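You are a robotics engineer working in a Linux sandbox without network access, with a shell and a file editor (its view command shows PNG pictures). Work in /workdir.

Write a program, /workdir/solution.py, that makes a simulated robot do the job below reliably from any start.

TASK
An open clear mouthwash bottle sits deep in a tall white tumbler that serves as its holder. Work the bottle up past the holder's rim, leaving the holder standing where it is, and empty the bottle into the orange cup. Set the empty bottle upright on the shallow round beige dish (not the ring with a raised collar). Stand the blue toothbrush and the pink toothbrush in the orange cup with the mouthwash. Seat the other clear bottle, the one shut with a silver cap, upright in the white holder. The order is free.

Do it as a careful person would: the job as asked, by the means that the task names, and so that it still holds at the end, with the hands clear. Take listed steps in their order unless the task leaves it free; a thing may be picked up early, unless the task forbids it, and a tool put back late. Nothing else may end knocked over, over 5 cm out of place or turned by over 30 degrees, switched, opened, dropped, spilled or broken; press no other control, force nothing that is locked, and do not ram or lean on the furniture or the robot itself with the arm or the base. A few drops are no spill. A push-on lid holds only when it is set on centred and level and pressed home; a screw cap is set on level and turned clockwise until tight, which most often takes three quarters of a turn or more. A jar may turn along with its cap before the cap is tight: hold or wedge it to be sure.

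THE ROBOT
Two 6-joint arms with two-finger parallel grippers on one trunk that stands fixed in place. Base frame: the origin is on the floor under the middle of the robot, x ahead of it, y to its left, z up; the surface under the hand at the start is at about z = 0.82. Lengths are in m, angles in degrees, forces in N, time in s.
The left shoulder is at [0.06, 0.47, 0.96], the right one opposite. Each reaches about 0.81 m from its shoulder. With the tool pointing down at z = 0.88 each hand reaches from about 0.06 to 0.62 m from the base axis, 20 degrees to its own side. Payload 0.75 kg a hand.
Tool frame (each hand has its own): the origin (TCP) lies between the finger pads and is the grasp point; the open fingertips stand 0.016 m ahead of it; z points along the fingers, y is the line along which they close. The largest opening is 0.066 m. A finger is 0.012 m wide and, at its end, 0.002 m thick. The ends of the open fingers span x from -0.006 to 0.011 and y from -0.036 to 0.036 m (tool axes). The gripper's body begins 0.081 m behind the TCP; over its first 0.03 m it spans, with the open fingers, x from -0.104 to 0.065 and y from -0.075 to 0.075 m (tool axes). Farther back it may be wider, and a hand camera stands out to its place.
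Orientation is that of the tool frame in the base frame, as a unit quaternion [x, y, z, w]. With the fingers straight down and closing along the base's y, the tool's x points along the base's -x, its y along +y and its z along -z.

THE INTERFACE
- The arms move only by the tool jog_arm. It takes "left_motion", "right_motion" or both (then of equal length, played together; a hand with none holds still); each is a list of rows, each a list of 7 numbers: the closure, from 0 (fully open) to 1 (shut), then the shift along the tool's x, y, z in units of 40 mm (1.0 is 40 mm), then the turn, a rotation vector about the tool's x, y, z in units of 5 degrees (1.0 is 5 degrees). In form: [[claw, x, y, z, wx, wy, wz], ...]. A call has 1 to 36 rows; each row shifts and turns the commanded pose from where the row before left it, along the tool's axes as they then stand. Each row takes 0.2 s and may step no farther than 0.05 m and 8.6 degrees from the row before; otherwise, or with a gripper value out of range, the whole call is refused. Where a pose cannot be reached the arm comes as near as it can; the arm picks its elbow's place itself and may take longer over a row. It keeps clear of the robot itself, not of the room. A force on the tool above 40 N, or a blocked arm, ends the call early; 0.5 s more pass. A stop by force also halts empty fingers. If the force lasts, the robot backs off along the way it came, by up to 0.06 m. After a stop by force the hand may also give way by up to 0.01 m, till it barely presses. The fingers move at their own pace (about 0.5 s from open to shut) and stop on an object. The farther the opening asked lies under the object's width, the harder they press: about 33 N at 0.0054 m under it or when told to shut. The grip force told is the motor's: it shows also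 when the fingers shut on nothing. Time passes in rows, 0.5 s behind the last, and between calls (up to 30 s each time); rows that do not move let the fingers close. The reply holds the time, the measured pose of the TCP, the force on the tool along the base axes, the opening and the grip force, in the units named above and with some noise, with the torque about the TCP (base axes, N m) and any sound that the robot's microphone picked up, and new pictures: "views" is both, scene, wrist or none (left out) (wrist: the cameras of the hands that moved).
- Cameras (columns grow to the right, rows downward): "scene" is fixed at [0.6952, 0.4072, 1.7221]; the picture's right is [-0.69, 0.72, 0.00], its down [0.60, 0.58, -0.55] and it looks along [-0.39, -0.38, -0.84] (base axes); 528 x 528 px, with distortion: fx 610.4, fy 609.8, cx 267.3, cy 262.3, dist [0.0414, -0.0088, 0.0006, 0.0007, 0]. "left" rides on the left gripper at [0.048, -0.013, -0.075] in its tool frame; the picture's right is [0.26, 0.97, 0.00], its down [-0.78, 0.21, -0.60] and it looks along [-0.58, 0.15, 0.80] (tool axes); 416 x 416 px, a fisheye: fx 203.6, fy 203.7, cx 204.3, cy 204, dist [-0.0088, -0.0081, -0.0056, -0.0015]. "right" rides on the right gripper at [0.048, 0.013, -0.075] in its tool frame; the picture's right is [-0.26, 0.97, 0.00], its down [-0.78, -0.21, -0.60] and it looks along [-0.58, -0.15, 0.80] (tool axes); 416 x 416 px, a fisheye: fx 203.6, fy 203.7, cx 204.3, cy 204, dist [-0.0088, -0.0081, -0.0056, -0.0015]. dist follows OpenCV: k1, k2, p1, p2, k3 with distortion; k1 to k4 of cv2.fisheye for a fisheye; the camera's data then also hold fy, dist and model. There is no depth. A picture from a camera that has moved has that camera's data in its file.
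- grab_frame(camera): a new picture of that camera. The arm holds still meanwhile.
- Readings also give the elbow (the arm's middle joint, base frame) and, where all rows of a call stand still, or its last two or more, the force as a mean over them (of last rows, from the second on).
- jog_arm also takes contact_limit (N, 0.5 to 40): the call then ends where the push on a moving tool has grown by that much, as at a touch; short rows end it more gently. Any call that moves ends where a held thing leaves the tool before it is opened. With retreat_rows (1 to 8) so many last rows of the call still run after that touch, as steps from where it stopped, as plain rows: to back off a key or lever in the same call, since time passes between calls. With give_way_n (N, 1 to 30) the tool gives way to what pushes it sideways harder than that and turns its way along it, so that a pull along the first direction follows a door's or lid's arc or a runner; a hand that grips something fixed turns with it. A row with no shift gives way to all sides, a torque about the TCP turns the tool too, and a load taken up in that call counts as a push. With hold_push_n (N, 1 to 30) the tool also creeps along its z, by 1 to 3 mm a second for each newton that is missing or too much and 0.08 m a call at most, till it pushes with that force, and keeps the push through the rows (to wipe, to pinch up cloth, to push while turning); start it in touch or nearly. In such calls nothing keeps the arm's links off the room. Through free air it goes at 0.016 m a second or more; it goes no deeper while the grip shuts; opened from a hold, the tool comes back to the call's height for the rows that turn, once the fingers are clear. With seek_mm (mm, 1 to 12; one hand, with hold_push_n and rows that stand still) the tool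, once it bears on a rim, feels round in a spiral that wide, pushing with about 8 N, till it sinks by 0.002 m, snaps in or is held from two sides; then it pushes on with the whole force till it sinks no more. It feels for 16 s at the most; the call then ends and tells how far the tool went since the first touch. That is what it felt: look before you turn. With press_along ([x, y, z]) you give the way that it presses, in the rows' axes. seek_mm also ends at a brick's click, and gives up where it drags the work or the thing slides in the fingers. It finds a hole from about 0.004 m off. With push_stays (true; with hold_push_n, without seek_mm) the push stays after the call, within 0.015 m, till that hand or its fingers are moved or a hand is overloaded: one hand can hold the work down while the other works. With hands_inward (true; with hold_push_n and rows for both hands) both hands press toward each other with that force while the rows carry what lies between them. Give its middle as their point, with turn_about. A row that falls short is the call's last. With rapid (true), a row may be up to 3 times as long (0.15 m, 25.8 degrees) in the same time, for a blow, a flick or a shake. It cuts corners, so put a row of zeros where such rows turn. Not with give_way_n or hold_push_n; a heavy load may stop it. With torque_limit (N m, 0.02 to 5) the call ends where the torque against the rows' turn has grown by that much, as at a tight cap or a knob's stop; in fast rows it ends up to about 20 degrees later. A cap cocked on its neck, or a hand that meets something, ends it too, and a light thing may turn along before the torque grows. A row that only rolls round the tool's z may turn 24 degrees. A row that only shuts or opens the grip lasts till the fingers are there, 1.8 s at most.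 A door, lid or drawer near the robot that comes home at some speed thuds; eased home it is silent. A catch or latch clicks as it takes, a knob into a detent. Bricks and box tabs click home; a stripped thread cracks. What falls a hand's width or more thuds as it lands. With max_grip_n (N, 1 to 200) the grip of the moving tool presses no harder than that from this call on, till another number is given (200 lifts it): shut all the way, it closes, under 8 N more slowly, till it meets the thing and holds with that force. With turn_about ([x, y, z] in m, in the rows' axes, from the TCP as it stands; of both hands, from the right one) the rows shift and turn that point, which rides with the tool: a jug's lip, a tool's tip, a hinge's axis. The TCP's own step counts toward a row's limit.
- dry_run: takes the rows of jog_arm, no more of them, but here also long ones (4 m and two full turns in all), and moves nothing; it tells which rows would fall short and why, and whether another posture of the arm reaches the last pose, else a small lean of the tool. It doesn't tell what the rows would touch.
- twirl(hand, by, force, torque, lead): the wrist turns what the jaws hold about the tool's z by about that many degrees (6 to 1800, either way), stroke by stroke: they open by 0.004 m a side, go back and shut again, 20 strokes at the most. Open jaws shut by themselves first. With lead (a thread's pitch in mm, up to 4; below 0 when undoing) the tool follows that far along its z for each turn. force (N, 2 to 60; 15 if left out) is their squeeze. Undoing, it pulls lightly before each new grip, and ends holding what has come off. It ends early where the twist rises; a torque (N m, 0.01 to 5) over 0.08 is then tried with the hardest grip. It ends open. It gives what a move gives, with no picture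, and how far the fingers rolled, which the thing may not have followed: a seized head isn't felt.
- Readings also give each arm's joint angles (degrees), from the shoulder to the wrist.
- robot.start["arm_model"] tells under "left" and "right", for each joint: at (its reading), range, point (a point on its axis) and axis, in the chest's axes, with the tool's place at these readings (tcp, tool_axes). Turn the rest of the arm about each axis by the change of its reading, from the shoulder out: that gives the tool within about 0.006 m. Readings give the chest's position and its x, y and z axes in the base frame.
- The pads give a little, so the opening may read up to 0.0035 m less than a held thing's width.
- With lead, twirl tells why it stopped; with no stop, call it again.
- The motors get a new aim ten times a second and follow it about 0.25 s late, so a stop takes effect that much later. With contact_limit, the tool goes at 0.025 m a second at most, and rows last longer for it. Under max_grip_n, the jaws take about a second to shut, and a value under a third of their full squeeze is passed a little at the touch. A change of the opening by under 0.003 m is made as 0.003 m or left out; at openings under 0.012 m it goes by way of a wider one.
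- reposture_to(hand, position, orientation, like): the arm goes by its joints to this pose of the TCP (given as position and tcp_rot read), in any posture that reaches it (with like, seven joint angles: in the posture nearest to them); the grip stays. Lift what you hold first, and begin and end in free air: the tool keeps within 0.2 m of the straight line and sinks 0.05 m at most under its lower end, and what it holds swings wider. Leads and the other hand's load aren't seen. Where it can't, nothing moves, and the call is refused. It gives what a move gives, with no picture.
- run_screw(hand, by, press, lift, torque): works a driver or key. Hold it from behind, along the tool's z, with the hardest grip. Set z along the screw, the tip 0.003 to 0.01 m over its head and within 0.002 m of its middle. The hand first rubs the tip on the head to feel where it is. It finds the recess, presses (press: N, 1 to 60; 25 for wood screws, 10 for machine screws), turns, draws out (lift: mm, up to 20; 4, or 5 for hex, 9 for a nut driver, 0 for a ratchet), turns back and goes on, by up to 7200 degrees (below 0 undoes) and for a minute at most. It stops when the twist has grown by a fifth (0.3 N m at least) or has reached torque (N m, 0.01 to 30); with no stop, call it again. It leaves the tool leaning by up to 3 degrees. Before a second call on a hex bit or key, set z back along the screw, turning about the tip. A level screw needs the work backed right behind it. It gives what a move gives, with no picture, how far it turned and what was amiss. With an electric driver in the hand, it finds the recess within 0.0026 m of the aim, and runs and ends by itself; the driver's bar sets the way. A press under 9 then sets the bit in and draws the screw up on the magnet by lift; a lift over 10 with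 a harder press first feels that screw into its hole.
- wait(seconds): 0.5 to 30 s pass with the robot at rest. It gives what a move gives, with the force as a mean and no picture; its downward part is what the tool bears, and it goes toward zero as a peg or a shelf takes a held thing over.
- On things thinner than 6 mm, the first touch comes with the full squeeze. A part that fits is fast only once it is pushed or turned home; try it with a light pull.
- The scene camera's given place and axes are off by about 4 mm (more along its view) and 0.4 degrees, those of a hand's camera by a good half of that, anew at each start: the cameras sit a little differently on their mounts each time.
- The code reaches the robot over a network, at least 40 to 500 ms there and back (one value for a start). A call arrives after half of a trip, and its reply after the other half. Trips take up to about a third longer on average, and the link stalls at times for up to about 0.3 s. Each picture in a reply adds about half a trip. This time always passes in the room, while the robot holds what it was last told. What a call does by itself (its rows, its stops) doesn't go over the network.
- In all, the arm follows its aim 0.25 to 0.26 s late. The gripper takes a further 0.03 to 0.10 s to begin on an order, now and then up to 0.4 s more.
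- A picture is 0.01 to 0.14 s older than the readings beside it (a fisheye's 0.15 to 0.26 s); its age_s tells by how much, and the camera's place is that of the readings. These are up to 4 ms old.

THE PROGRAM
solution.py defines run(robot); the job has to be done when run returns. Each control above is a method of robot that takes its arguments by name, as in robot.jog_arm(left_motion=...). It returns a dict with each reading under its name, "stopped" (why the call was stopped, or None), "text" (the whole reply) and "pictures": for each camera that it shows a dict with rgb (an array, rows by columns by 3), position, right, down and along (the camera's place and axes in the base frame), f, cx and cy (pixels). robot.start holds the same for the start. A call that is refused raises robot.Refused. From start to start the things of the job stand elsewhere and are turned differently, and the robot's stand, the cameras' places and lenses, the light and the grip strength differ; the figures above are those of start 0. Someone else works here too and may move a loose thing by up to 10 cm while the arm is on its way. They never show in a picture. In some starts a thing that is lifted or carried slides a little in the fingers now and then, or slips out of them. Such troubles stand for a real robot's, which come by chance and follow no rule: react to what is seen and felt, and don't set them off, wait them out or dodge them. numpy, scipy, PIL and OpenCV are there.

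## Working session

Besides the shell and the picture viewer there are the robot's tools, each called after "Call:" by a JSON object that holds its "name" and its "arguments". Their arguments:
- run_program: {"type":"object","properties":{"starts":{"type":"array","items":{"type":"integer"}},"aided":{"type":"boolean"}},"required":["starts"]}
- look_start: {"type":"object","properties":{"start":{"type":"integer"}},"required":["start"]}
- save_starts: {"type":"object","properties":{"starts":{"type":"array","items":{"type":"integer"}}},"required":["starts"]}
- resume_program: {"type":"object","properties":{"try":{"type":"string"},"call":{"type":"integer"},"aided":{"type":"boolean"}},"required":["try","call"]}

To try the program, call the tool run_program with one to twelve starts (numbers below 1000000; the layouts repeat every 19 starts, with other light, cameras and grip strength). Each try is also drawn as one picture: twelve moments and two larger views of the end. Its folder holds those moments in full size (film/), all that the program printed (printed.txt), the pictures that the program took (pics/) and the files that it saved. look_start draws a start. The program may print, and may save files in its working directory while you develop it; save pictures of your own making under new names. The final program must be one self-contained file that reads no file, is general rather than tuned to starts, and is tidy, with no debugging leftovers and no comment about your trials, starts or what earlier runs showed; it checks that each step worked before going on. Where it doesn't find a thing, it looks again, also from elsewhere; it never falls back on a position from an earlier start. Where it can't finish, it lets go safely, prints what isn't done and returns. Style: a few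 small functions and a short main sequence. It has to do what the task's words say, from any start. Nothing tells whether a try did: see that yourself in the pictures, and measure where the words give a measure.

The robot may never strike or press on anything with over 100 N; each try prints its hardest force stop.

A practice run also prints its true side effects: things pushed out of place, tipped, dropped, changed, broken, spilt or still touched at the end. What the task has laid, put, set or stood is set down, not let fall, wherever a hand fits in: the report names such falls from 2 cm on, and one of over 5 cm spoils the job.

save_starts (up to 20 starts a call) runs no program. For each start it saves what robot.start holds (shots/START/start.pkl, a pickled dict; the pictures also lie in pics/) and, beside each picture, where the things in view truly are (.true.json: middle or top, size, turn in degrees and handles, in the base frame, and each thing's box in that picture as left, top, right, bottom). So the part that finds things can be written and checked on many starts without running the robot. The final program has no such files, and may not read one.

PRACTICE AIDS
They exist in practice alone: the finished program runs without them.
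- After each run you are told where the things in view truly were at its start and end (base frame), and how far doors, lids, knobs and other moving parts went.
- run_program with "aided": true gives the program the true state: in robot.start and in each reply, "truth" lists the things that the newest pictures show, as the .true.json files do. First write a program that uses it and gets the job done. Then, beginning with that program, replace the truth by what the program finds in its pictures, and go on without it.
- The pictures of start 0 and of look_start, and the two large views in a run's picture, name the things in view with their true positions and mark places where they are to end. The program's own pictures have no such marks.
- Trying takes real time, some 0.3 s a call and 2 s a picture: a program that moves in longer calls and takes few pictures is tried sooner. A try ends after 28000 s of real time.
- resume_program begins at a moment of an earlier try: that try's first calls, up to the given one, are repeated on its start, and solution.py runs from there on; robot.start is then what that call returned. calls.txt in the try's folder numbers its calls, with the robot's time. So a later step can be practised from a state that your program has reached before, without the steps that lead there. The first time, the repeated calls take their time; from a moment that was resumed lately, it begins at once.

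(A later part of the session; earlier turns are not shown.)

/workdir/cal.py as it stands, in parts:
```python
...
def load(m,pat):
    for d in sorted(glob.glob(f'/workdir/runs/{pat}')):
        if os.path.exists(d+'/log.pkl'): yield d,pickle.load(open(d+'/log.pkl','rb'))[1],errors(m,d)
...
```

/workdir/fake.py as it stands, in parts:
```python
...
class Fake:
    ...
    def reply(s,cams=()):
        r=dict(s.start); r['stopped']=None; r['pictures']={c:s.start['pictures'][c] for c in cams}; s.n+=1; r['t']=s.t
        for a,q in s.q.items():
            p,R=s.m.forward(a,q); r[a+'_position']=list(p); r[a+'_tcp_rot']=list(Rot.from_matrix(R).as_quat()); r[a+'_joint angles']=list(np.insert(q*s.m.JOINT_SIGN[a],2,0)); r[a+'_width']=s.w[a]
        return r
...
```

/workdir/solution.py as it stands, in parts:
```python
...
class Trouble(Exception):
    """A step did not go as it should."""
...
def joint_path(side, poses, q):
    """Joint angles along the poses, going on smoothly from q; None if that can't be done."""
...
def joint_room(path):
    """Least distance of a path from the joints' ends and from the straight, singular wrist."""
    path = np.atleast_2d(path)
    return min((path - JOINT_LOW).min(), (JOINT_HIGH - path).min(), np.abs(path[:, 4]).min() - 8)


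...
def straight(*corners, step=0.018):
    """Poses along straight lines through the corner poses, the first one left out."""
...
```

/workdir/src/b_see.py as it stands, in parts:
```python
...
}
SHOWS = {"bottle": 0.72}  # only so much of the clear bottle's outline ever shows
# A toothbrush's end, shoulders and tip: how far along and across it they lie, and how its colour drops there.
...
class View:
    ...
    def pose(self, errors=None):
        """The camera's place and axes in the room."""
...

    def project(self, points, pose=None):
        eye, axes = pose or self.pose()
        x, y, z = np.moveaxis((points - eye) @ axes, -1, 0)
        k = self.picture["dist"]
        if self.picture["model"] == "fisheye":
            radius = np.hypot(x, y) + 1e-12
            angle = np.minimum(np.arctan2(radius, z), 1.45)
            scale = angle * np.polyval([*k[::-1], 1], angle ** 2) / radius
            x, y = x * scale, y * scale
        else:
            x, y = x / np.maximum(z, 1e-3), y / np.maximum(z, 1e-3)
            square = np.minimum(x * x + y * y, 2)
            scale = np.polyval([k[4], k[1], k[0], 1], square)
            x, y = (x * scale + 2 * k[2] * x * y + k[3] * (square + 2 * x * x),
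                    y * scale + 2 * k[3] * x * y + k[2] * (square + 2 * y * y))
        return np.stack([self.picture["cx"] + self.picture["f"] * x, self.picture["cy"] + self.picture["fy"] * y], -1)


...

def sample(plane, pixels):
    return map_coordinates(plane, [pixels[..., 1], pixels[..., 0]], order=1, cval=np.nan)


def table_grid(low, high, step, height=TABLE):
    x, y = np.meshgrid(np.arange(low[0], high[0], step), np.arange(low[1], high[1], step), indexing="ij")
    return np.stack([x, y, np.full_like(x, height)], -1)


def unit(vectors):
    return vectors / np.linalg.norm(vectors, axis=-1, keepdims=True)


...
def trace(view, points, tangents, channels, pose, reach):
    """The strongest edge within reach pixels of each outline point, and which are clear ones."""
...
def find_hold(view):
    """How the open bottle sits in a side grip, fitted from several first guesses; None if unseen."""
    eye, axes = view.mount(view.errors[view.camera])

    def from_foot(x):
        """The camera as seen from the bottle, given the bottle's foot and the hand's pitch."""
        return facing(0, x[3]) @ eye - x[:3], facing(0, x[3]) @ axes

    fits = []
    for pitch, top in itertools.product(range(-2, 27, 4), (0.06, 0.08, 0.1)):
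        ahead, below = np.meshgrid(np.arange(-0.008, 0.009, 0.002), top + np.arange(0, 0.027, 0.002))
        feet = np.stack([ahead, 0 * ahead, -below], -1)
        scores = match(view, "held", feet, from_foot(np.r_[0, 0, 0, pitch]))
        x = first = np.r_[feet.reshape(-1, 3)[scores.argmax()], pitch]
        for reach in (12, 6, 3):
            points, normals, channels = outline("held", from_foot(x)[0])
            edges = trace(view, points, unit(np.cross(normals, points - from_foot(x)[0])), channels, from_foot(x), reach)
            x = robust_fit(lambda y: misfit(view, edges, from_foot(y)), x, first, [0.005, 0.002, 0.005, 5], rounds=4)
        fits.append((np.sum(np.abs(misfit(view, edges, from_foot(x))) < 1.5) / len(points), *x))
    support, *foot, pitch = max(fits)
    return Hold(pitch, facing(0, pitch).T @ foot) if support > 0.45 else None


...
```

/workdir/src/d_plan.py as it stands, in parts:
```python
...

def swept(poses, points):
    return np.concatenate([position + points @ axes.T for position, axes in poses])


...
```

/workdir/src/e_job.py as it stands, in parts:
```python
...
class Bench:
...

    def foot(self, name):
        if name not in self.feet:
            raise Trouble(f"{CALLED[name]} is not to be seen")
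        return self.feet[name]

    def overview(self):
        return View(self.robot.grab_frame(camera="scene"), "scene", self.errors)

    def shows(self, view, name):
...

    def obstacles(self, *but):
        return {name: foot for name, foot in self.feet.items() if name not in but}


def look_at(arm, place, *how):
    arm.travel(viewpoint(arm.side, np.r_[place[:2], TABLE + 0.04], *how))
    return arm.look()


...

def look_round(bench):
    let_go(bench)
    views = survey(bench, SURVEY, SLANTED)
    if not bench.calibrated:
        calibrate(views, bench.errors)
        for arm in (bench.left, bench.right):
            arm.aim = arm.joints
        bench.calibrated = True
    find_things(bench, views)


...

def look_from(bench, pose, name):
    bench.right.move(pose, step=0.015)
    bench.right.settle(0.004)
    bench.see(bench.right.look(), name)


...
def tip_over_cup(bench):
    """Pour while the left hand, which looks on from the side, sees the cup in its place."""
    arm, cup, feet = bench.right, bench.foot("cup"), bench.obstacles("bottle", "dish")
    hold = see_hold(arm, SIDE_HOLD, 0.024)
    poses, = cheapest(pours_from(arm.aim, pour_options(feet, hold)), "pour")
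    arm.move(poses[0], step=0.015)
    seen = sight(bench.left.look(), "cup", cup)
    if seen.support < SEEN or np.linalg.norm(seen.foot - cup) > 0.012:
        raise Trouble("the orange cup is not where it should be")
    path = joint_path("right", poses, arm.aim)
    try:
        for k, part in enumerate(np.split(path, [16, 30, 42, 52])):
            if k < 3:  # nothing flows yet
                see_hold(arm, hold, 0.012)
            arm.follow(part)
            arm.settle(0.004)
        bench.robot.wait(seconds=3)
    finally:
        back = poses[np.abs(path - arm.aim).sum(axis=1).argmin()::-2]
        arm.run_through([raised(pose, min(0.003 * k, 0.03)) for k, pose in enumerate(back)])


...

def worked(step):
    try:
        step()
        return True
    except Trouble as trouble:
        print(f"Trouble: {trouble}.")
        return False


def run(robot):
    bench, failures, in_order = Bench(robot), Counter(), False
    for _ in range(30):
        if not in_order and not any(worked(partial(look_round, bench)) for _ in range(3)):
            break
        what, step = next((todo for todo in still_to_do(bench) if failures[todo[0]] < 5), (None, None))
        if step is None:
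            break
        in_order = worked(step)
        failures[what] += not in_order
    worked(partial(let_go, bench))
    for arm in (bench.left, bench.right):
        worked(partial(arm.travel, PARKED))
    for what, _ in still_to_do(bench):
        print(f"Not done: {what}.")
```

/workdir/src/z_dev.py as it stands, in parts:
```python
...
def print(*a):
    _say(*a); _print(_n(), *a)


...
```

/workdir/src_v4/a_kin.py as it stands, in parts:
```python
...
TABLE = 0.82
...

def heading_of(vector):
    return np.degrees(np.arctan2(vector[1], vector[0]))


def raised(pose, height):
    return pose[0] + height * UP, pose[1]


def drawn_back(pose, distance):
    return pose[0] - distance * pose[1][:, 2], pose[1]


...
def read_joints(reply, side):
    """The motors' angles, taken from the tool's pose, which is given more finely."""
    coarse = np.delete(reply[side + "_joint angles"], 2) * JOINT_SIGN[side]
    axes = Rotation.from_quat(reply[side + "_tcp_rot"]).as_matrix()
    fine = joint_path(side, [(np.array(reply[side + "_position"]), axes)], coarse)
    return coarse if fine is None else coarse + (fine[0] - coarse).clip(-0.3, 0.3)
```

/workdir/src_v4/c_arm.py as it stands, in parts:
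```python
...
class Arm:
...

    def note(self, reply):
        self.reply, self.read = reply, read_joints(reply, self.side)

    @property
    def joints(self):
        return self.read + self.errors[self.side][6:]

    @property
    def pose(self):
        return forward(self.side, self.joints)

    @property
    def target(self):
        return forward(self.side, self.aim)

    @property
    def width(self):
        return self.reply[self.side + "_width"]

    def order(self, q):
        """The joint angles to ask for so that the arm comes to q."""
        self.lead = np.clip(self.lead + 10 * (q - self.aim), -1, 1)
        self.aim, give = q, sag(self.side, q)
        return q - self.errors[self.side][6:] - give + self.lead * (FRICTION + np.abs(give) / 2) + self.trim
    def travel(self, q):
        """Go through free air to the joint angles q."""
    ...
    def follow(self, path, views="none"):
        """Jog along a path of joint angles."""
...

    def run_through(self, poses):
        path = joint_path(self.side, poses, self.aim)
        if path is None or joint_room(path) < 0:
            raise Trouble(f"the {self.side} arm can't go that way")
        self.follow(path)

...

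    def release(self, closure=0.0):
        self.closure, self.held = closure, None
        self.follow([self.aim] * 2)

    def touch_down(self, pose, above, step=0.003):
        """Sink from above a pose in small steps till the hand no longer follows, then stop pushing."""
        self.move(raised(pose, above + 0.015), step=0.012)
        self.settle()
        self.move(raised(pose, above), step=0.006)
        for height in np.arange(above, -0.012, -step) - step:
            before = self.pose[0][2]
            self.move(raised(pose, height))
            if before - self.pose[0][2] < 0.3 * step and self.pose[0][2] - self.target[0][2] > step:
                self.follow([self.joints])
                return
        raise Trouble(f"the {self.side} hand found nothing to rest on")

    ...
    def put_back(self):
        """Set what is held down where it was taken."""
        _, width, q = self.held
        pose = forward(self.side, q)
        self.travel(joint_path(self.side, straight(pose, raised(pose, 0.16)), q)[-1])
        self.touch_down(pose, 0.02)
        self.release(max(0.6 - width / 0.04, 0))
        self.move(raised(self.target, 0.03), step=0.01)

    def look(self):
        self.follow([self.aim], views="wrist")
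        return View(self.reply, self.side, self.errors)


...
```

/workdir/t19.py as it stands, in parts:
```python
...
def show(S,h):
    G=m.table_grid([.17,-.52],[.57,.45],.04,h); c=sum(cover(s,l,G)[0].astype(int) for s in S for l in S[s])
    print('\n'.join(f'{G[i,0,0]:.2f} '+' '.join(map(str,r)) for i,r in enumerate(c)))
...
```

```bash
cd /workdir && cat > t50.py <<'E'
import pickle,glob,sys,numpy as np,os
for d in sorted(glob.glob('runs/02[01]_*')):
    s,L=pickle.load(open(d+'/log.pkl','rb'))
    for line in open(d+'/notes.txt'):
        w=line.split()
        if len(w)>1 and w[1]=='touch_down':
            i=int(w[0]); n,k,r=L[i-1]; side='left' if 'left_motion' in k else 'right'
            rows=[]; j=i-1
            while j>0 and len(L[j-1][1].get(side+'_motion',[]))==1 and L[j-1][1].get('views')=='none': j-=1
            seq=[L[x-1][2] for x in range(j,i+1)]
            z=np.array([x[side+'_position'][2] for x in seq]); F=np.array([x[side+'_force'] for x in seq])
            print(d[-7:],side[0],f'{float(w[2])*1000:3.0f}',' '.join(f'{-a*1000:.1f}/{b:.0f}' for a,b in zip(np.diff(z),F[1:,2]-F[0,2])), f'F0 {F[0,2]:.0f}')
    del s,L
E
python t50.py
```

```text
start33 r  22 3.3/0 4.2/0 1.7/1 0.4/8 -0.0/10 -1.7/-6 F0 5
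start33 r  26 2.6/-1 2.2/1 0.4/4 0.1/6 -0.1/-8 F0 6
start33 r  44 3.2/1 2.9/0 2.7/1 2.7/1 3.6/1 3.0/0 4.4/0 3.7/-1 2.8/0 2.5/1 3.0/1 2.9/1 3.6/1 2.6/0 3.3/2 2.0/2 1.6/1 0.3/5 0.1/4 -2.1/-11 F0 4
start33 l  33 2.0/-1 2.3/-1 1.2/-1 0.3/6 0.2/13 -0.1/-15 F0 8
start33 l  32 1.7/1 2.0/1 2.0/3 0.1/5 -0.4/-14 F0 6
start51 r  22 3.1/-1 3.1/-0 2.9/2 0.1/2 0.1/6 -0.2/-5 F0 6
start51 r  26 3.1/0 3.1/-1 2.9/1 0.1/7 0.1/9 -0.4/-14 F0 5
start51 r  43 2.1/-0 3.0/-1 1.9/-0 4.6/1 2.1/1 -0.0/4 0.2/7 -1.5/-13 F0 5
start51 l  33 1.9/-1 1.6/-0 1.9/2 0.2/9 0.1/16 -0.4/-11 F0 7
start51 l  33 2.0/0 2.4/0 1.1/3 0.2/5 -0.0/8 -0.5/-14 F0 6
start54 r  22 2.9/0 3.3/0 1.0/5 0.1/7 -0.0/11 -1.3/-13 F0 6
start54 r  27 3.4/0 2.4/0 3.7/1 2.1/2 0.3/8 -0.0/11 -0.5/-9 F0 5
start54 r  46 3.3/-1 2.3/-1 3.2/-1 3.0/-0 1.1/1 0.4/3 -1.0/-16 F0 7
start54 l  33 2.2/2 2.0/1 1.8/2 0.9/9 0.1/14 -0.1/-12 F0 7
start54 l  33 1.6/0 1.9/-1 1.8/0 1.0/3 0.1/9 -0.1/-12 F0 7
start55 r  22 3.0/-1 2.0/2 0.2/7 0.3/11 -1.9/-13 F0 7
start55 r  26 3.4/2 2.9/1 2.5/2 0.5/9 0.2/10 -0.6/-4 F0 5
start55 r  46 3.4/1 3.5/-0 2.0/-0 3.4/-0 1.0/4 0.3/6 -0.4/-12 F0 5
start55 l  33 1.8/2 2.0/2 1.1/8 0.1/12 -0.1/18 -0.5/-12 F0 5
start55 l  33 2.2/-0 2.1/-0 1.8/2 0.1/8 0.1/13 -0.4/-14 F0 7
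start55 l  33 2.6/-1 1.7/-0 1.6/3 0.1/5 -0.3/-14 F0 7
start60 r  22 3.2/0 3.3/0 2.2/0 0.7/3 0.3/9 -0.8/-13 F0 6
start60 r  26 3.3/-1 3.2/-0 3.4/-1 1.3/2 -0.0/5 -0.0/9 -0.5/-16 F0 7
start60 r  42 3.2/2 2.8/1 3.4/0 3.4/1 0.6/6 0.2/7 -0.6/-14 F0 5
start60 l  33 1.5/0 2.5/1 2.0/4 -0.0/8 -0.0/-16 F0 7
start60 l  34 2.3/0 2.1/0 0.9/4 -0.0/9 0.2/-10 F0 7
start60 l  32 1.5/2 2.0/1 1.8/3 -0.0/8 0.1/-12 F0 6
start61 r  22 3.4/1 2.8/0 2.7/-0 3.5/-0 0.5/4 -0.3/-7 F0 6
start61 r  26 3.5/-0 2.7/-1 2.8/-1 2.9/-0 0.2/9 -0.1/11 -0.7/-14 F0 6
start61 r  45 2.8/-2 3.6/-1 2.3/-0 3.8/-0 1.7/1 0.2/3 0.5/7 -1.4/-14 F0 6
start61 l  33 2.7/-1 1.6/-0 2.3/0 0.6/7 -0.0/17 -0.1/-14 F0 8
start61 l  33 2.4/1 2.3/-0 2.5/-1 0.5/3 0.1/8 -0.1/-14 F0 7
start62 r  21 3.2/-1 2.4/1 1.9/3 0.5/8 -0.4/-4 F0 5
start62 r  26 2.3/-0 3.6/-0 2.7/0 1.9/3 0.2/9 -0.1/12 -0.5/-13 F0 5
start62 r  42 1.3/0 3.2/-0 4.0/1 3.1/0 -0.0/3 0.1/5 -0.5/-12 F0 4
start62 r  44 2.8/-1 3.1/-1 1.4/0 2.6/0 0.6/1 0.1/2 -1.9/-16 F0 6
start62 l  33 2.0/0 1.7/-0 2.0/4 0.2/12 -0.0/26 -0.3/-10 F0 7
start62 l  33 2.0/-0 2.5/1 2.4/-1 0.3/8 -0.1/15 -0.3/-16 F0 7
start62 l  33 2.4/1 2.3/1 2.1/4 -0.0/8 -0.0/11 -0.4/-12 F0 6
start63 r  22 3.5/-1 2.8/-1 3.0/-0 0.8/5 0.2/9 -2.3/-14 F0 6
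start63 r  26 3.5/-1 2.8/0 3.5/-1 1.5/2 0.2/6 0.1/11 -0.2/-13 F0 6
start63 r  43 2.9/0 3.0/0 2.8/2 3.0/1 1.8/2 0.1/3 -0.2/-16 F0 6
start63 l  33 2.1/0 2.2/-0 0.8/5 0.1/9 -0.1/-14 F0 7
start63 l  33 2.3/-0 1.5/0 0.9/3 0.1/6 -0.3/-12 F0 6
start63 l  33 2.4/0 1.6/1 0.1/3 0.1/7 0.1/-10 F0 5
start64 r  22 3.1/1 3.1/0 3.2/1 1.3/4 -0.1/9 -0.0/8 -2.3/-13 F0 4
start64 r  27 2.8/-0 3.5/-0 2.8/0 2.6/0 -0.0/4 -0.0/8 -0.3/-13 F0 5
start64 r  45 2.8/-1 2.9/0 3.3/0 3.3/-0 2.7/0 1.1/2 0.1/4 -1.7/-14 F0 6
start64 l  33 2.0/-0 1.7/-1 2.1/-0 0.1/8 -0.0/17 -0.1/-19 F0 8
start64 l  33 2.2/1 1.8/1 1.0/3 -0.0/8 -0.1/-12 F0 6
start66 r  21 2.6/-0 2.7/-1 2.9/0 0.6/8 -0.0/11 -0.7/-16 F0 6
start66 r  26 3.2/0 2.7/-0 3.2/-1 0.5/7 0.2/8 -0.2/-12 F0 5
start66 r  44 2.6/1 2.9/1 3.0/0 2.1/1 2.8/2 0.3/5 -0.6/-15 F0 4
start66 l  33 1.5/0 2.8/0 1.5/-0 1.0/3 -0.0/12 -0.0/-16 F0 8
start66 l  33 2.4/-0 1.4/0 2.7/1 1.4/1 1.0/4 0.1/8 -0.4/-12 F0 7
start67 r  22 3.2/0 3.5/-0 2.6/1 2.9/2 0.1/7 -1.7/-15 F0 6
start67 r  26 3.1/-1 2.7/-1 2.9/-0 2.2/1 0.2/4 0.1/8 -0.7/-15 F0 7
start67 r  45 2.8/0 3.8/0 3.0/1 3.3/0 0.4/6 0.4/11 -1.3/-16 F0 5
start67 l  33 1.7/1 2.9/-3 1.2/7 0.1/12 0.4/14 -0.8/-11 F0 6
start67 l  33 3.0/-0 1.2/-1 1.6/-0 1.2/1 0.2/8 -0.6/-13 F0 7
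start68 r  22 3.3/0 2.9/-0 3.3/-0 1.6/1 0.6/8 -0.2/-14 F0 6
start68 r  26 3.1/0 3.0/-0 3.1/-1 2.5/1 0.3/10 -0.4/12 -0.0/-15 F0 6
start68 r  44 3.3/-1 3.1/-1 2.8/-0 3.8/0 1.5/-0 0.3/8 -0.0/-16 F0 6
start68 l  33 1.8/0 2.1/1 2.1/1 0.2/8 -0.0/15 -0.1/-16 F0 7
start68 l  32 1.8/-0 2.1/0 1.9/-1 0.7/10 -0.1/21 -0.0/-20 F0 9
start68 l  33 2.0/-0 1.8/-1 1.9/-0 1.4/4 -0.0/9 -0.3/-16 F0 7
start55 l  33 1.8/1 3.0/1 1.6/4 0.1/10 -0.1/16 -0.2/-10 F0 6
start55 l  33 2.4/0 1.5/-1 2.4/-2 0.1/3 0.3/6 -0.4/-14 F0 7
start62 l  33 1.6/-0 1.7/-1 2.0/-1 0.3/8 -0.1/13 -0.1/-13 F0 8
start62 l  33 2.3/-0 3.3/-2 1.5/-0 -0.0/5 -0.1/10 -0.2/-14 F0 7
start63 l  33 2.3/-1 2.4/-0 0.9/5 0.1/9 -0.1/-16 F0 7
start63 l  33 1.7/1 2.0/1 0.5/2 0.1/6 -0.1/-11 F0 6
start68 l  33 1.9/-0 1.3/-0 1.5/-0 1.0/7 -0.1/13 0.1/-16 F0 8
start68 l  33 1.8/-0 1.2/1 2.7/1 -0.0/4 -0.0/8 -0.0/-14 F0 7
start69 l  32 1.8/1 1.8/-0 1.9/-0 1.1/8 0.1/22 -0.0/-13 F0 8
start69 l  33 2.9/-1 1.3/0 1.4/0 2.0/5 -0.0/10 -0.3/-14 F0 7
```

```bash
cd /workdir && rm -rf src_v5 && cp -r src src_v5 && python - <<'E'
import re
def sub(path, pairs):
    s=open(path).read()
    for a,b in pairs:
        assert s.count(a)==1,(path,a,s.count(a))
        s=s.replace(a,b)
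    open(path,'w').write(s)

sub('src/a_kin.py',[
('def heading_of(vector):\n','def heading_of(vector):\n    """The direction of a vector as seen from above."""\n'),
('def raised(pose, height):\n','def raised(pose, height):\n    """A pose, given as (position, axes), shifted straight up."""\n'),
('def drawn_back(pose, distance):\n','def drawn_back(pose, distance):\n    """A pose shifted back along the fingers."""\n'),
('    return coarse if fine is None else coarse + (fine[0] - coarse).clip(-0.3, 0.3)\n','    return coarse if fine is None else coarse + (fine[0] - coarse).clip(-0.3, 0.3)\n\n'),
])
sub('src/b_see.py',[
('    def project(self, points, pose=None):\n','    def project(self, points, pose=None):\n        """The pixels at which points in the room show."""\n'),
('def sample(plane, pixels):\n','def sample(plane, pixels):\n    """Values of a picture between its pixels; not a number outside of it."""\n'),
('def table_grid(low, high, step, height=TABLE):\n','def table_grid(low, high, step, height=TABLE):\n    """A level grid of points between two corners."""\n'),
('''            edges = trace(view, points, unit(np.cross(normals, points - from_foot(x)[0])), channels, from_foot(x), reach)
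''','''            tangents = unit(np.cross(normals, points - from_foot(x)[0]))
            edges = trace(view, points, tangents, channels, from_foot(x), reach)
'''),
])
sub('src/c_arm.py',[
('    def note(self, reply):\n','    def note(self, reply):\n        """Keep the newest readings."""\n'),
('    def joints(self):\n','    def joints(self):\n        """The joint angles as read, put right by their offsets."""\n'),
('    def pose(self):\n','    def pose(self):\n        """Where the tool is."""\n'),
('    def target(self):\n','    def target(self):\n        """Where the tool is meant to be."""\n'),
('''        return self.reply[self.side + "_width"]
''','''        return self.reply[self.side + "_width"]

    @property
    def upward_force(self):
        return self.reply[self.side + "_force"][2]
'''),
('    def run_through(self, poses):\n','    def run_through(self, poses):\n        """Go through poses that lie close together."""\n'),
('    def release(self, closure=0.0):\n','    def release(self, closure=0.0):\n        """Open the fingers, fully or to a closure."""\n'),
('''        """Sink from above a pose in small steps till the hand no longer follows, then stop pushing."""''',
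 '''        """Sink from above a pose in small steps till the hand bears on something, then stop pushing."""'''),
('''        for height in np.arange(above, -0.012, -step) - step:
''','''        in_free_air = self.upward_force
        for height in np.arange(above, -0.012, -step) - step:
'''),
('''            if before - self.pose[0][2] < 0.3 * step and self.pose[0][2] - self.target[0][2] > step:
''','''            stuck = before - self.pose[0][2] < 0.3 * step and self.pose[0][2] - self.target[0][2] > step
            if stuck or self.upward_force > in_free_air + 7:
'''),
('    def look(self):\n','    def look(self):\n        """A picture from the hand\'s camera, taken at rest."""\n'),
])
sub('src/d_plan.py',[
('def swept(poses, points):\n','def swept(poses, points):\n    """Where points that ride on the tool get to in the room."""\n'),
])
sub('src/e_job.py',[
('    def foot(self, name):\n','    def foot(self, name):\n        """The middle of a thing\'s underside."""\n'),
('    def overview(self):\n','    def overview(self):\n        """A picture from the scene camera."""\n'),
('    def obstacles(self, *but):\n','    def obstacles(self, *but):\n        """The feet of all things but these."""\n'),
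('def look_at(arm, place, *how):\n','def look_at(arm, place, *how):\n    """Go to a viewpoint for a place on the table and take a picture."""\n'),
('def look_round(bench):\n','def look_round(bench):\n    """With empty hands, look over the whole table and find out where everything stands."""\n'),
('def look_from(bench, pose, name):\n','def look_from(bench, pose, name):\n    """Bring the right hand to a pose and make sure of a thing from there."""\n'),
('def worked(step):\n','def worked(step):\n    """Run a step; tell whether it went through, and print why if it didn\'t."""\n'),
('def run(robot):\n','def run(robot):\n    """Do the parts of the job one by one; after any trouble, look round anew and take up what is left."""\n'),
])
E
awk 'length>120{print FILENAME": "FNR": "length}' src/[a-y]_*.py; cat build.sh; cat smoke.py; python -m pyflakes --version 2>&1 | head -1
```

```text
#!/bin/bash
# build.sh [probe files]: dev build with logging
cd /workdir; cat src/[a-y]_*.py "$@" src/z_dev.py > solution.py; python -m py_compile solution.py && wc -l solution.py
import fake, sys, os, numpy as np, dev
m=fake.load(); os.chdir('/tmp')
for n in map(int,sys.argv[1:]):
    T=dev.feet(n); f=fake.Fake(m,n)
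    m.calibrate=lambda *a:None; m.find=lambda v,name,*a:T.get(name); m.sight=lambda v,name,foot,*a:m.Sighting(v,name,foot,.9,None); m.holds_liquid=lambda *a:True
    m.find_lying_brush=lambda v,c:(T['holder']+[-.06+.1*(c=='pink'),.25,.005],np.array([0,1.,0]))
    m.find_standing_brush=lambda v,c,cup:np.array([.017,.017,.008])+np.outer(np.linspace(0,.145,30),[-.4,-.4,.82])
    if not hasattr(m,'g0'): m.g0=m.Arm.grip
    def grip(a,n,w): f.held=w; return m.g0(a,n,w)
    m.find_hold=lambda v:m.SIDE_HOLD
    def sd(a,p,*r,**k): a.move(m.raised(p,.03)); a.move(m.raised(p,-.012)); a.move(p)
    m.Arm.grip=grip; m.Arm.touch_down=sd; m.FRICTION[:]=0; m.SAG_PER_NM[:]=0
    m.run(f); print(n,f.n,end='; ',flush=True)
python3.13: No module named pyflakes
```

```bash
cd /workdir && python - <<'E'
def sub(path, pairs):
    s=open(path).read()
    for a,b in pairs:
        assert s.count(a)==1,(path,a,s.count(a))
        s=s.replace(a,b)
    open(path,'w').write(s)
sub('src/b_see.py',[("# only so much of the clear bottle's outline ever shows","# the share of a clear thing's outline that can show at all")])
sub('src/c_arm.py',[
('''    def run_through(self, poses):
        """Go through poses that lie close together."""
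        path = joint_path(self.side, poses, self.aim)
        if path is None or joint_room(path) < 0:
            raise Trouble(f"the {self.side} arm can't go that way")
        self.follow(path)
''','''    def way_through(self, poses, q):
        """The joint path from q through poses that lie close together."""
        path = joint_path(self.side, poses, q)
        if path is None or joint_room(path) < 0:
            raise Trouble(f"the {self.side} arm can't go that way")
        return path

    def run_through(self, poses):
        self.follow(self.way_through(poses, self.aim))
'''),
("self.travel(joint_path(self.side, straight(pose, raised(pose, 0.16)), q)[-1])","self.travel(self.way_through(straight(pose, raised(pose, 0.16)), q)[-1])"),
])
sub('src/e_job.py',[('path = joint_path("right", poses, arm.aim)','path = arm.way_through(poses, arm.aim)')])
E
cat > final.sh <<'E'
#!/bin/bash
cd /workdir; cat src/[a-y]_*.py > solution.py; python -m py_compile solution.py && wc -l solution.py
E
chmod +x final.sh; ./final.sh; awk 'length>120' solution.py; python - <<'E'
import ast,re
src=open('/workdir/solution.py').read(); t=ast.parse(src)
names=[n.name for n in ast.walk(t) if isinstance(n,(ast.FunctionDef,ast.ClassDef))]+[x.id for n in t.body if isinstance(n,ast.Assign) for tt in n.targets for x in ast.walk(tt) if isinstance(x,ast.Name)]
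print('unused:',[n for n in names if len(re.findall(r'\b'+n+r'\b',src))<2])
print('no doc:',[n.name for n in ast.walk(t) if isinstance(n,ast.FunctionDef) and not ast.get_docstring(n)])
print('longest:',sorted([(n.end_lineno-n.lineno+1,n.name) for n in ast.walk(t) if isinstance(n,ast.FunctionDef)])[-5:])
E
time python smoke.py 0 3 7 12
```

```text
1270 solution.py
unused: ['run']
no doc: ['turn_y', 'turn_z', 'unit', '__init__', 'misses', 'energy', '__init__', 'width', 'upward_force', 'run_through', '__init__']
longest: [(19, 'pour'), (20, 'tip_over_cup'), (21, 'take_by_top'), (22, 'find_hold'), (23, 'part_outline')]
0 156; 3 156; 7 156; 12 156; 
real	0m21.061s
user	0m20.496s
sys	0m1.033s
```

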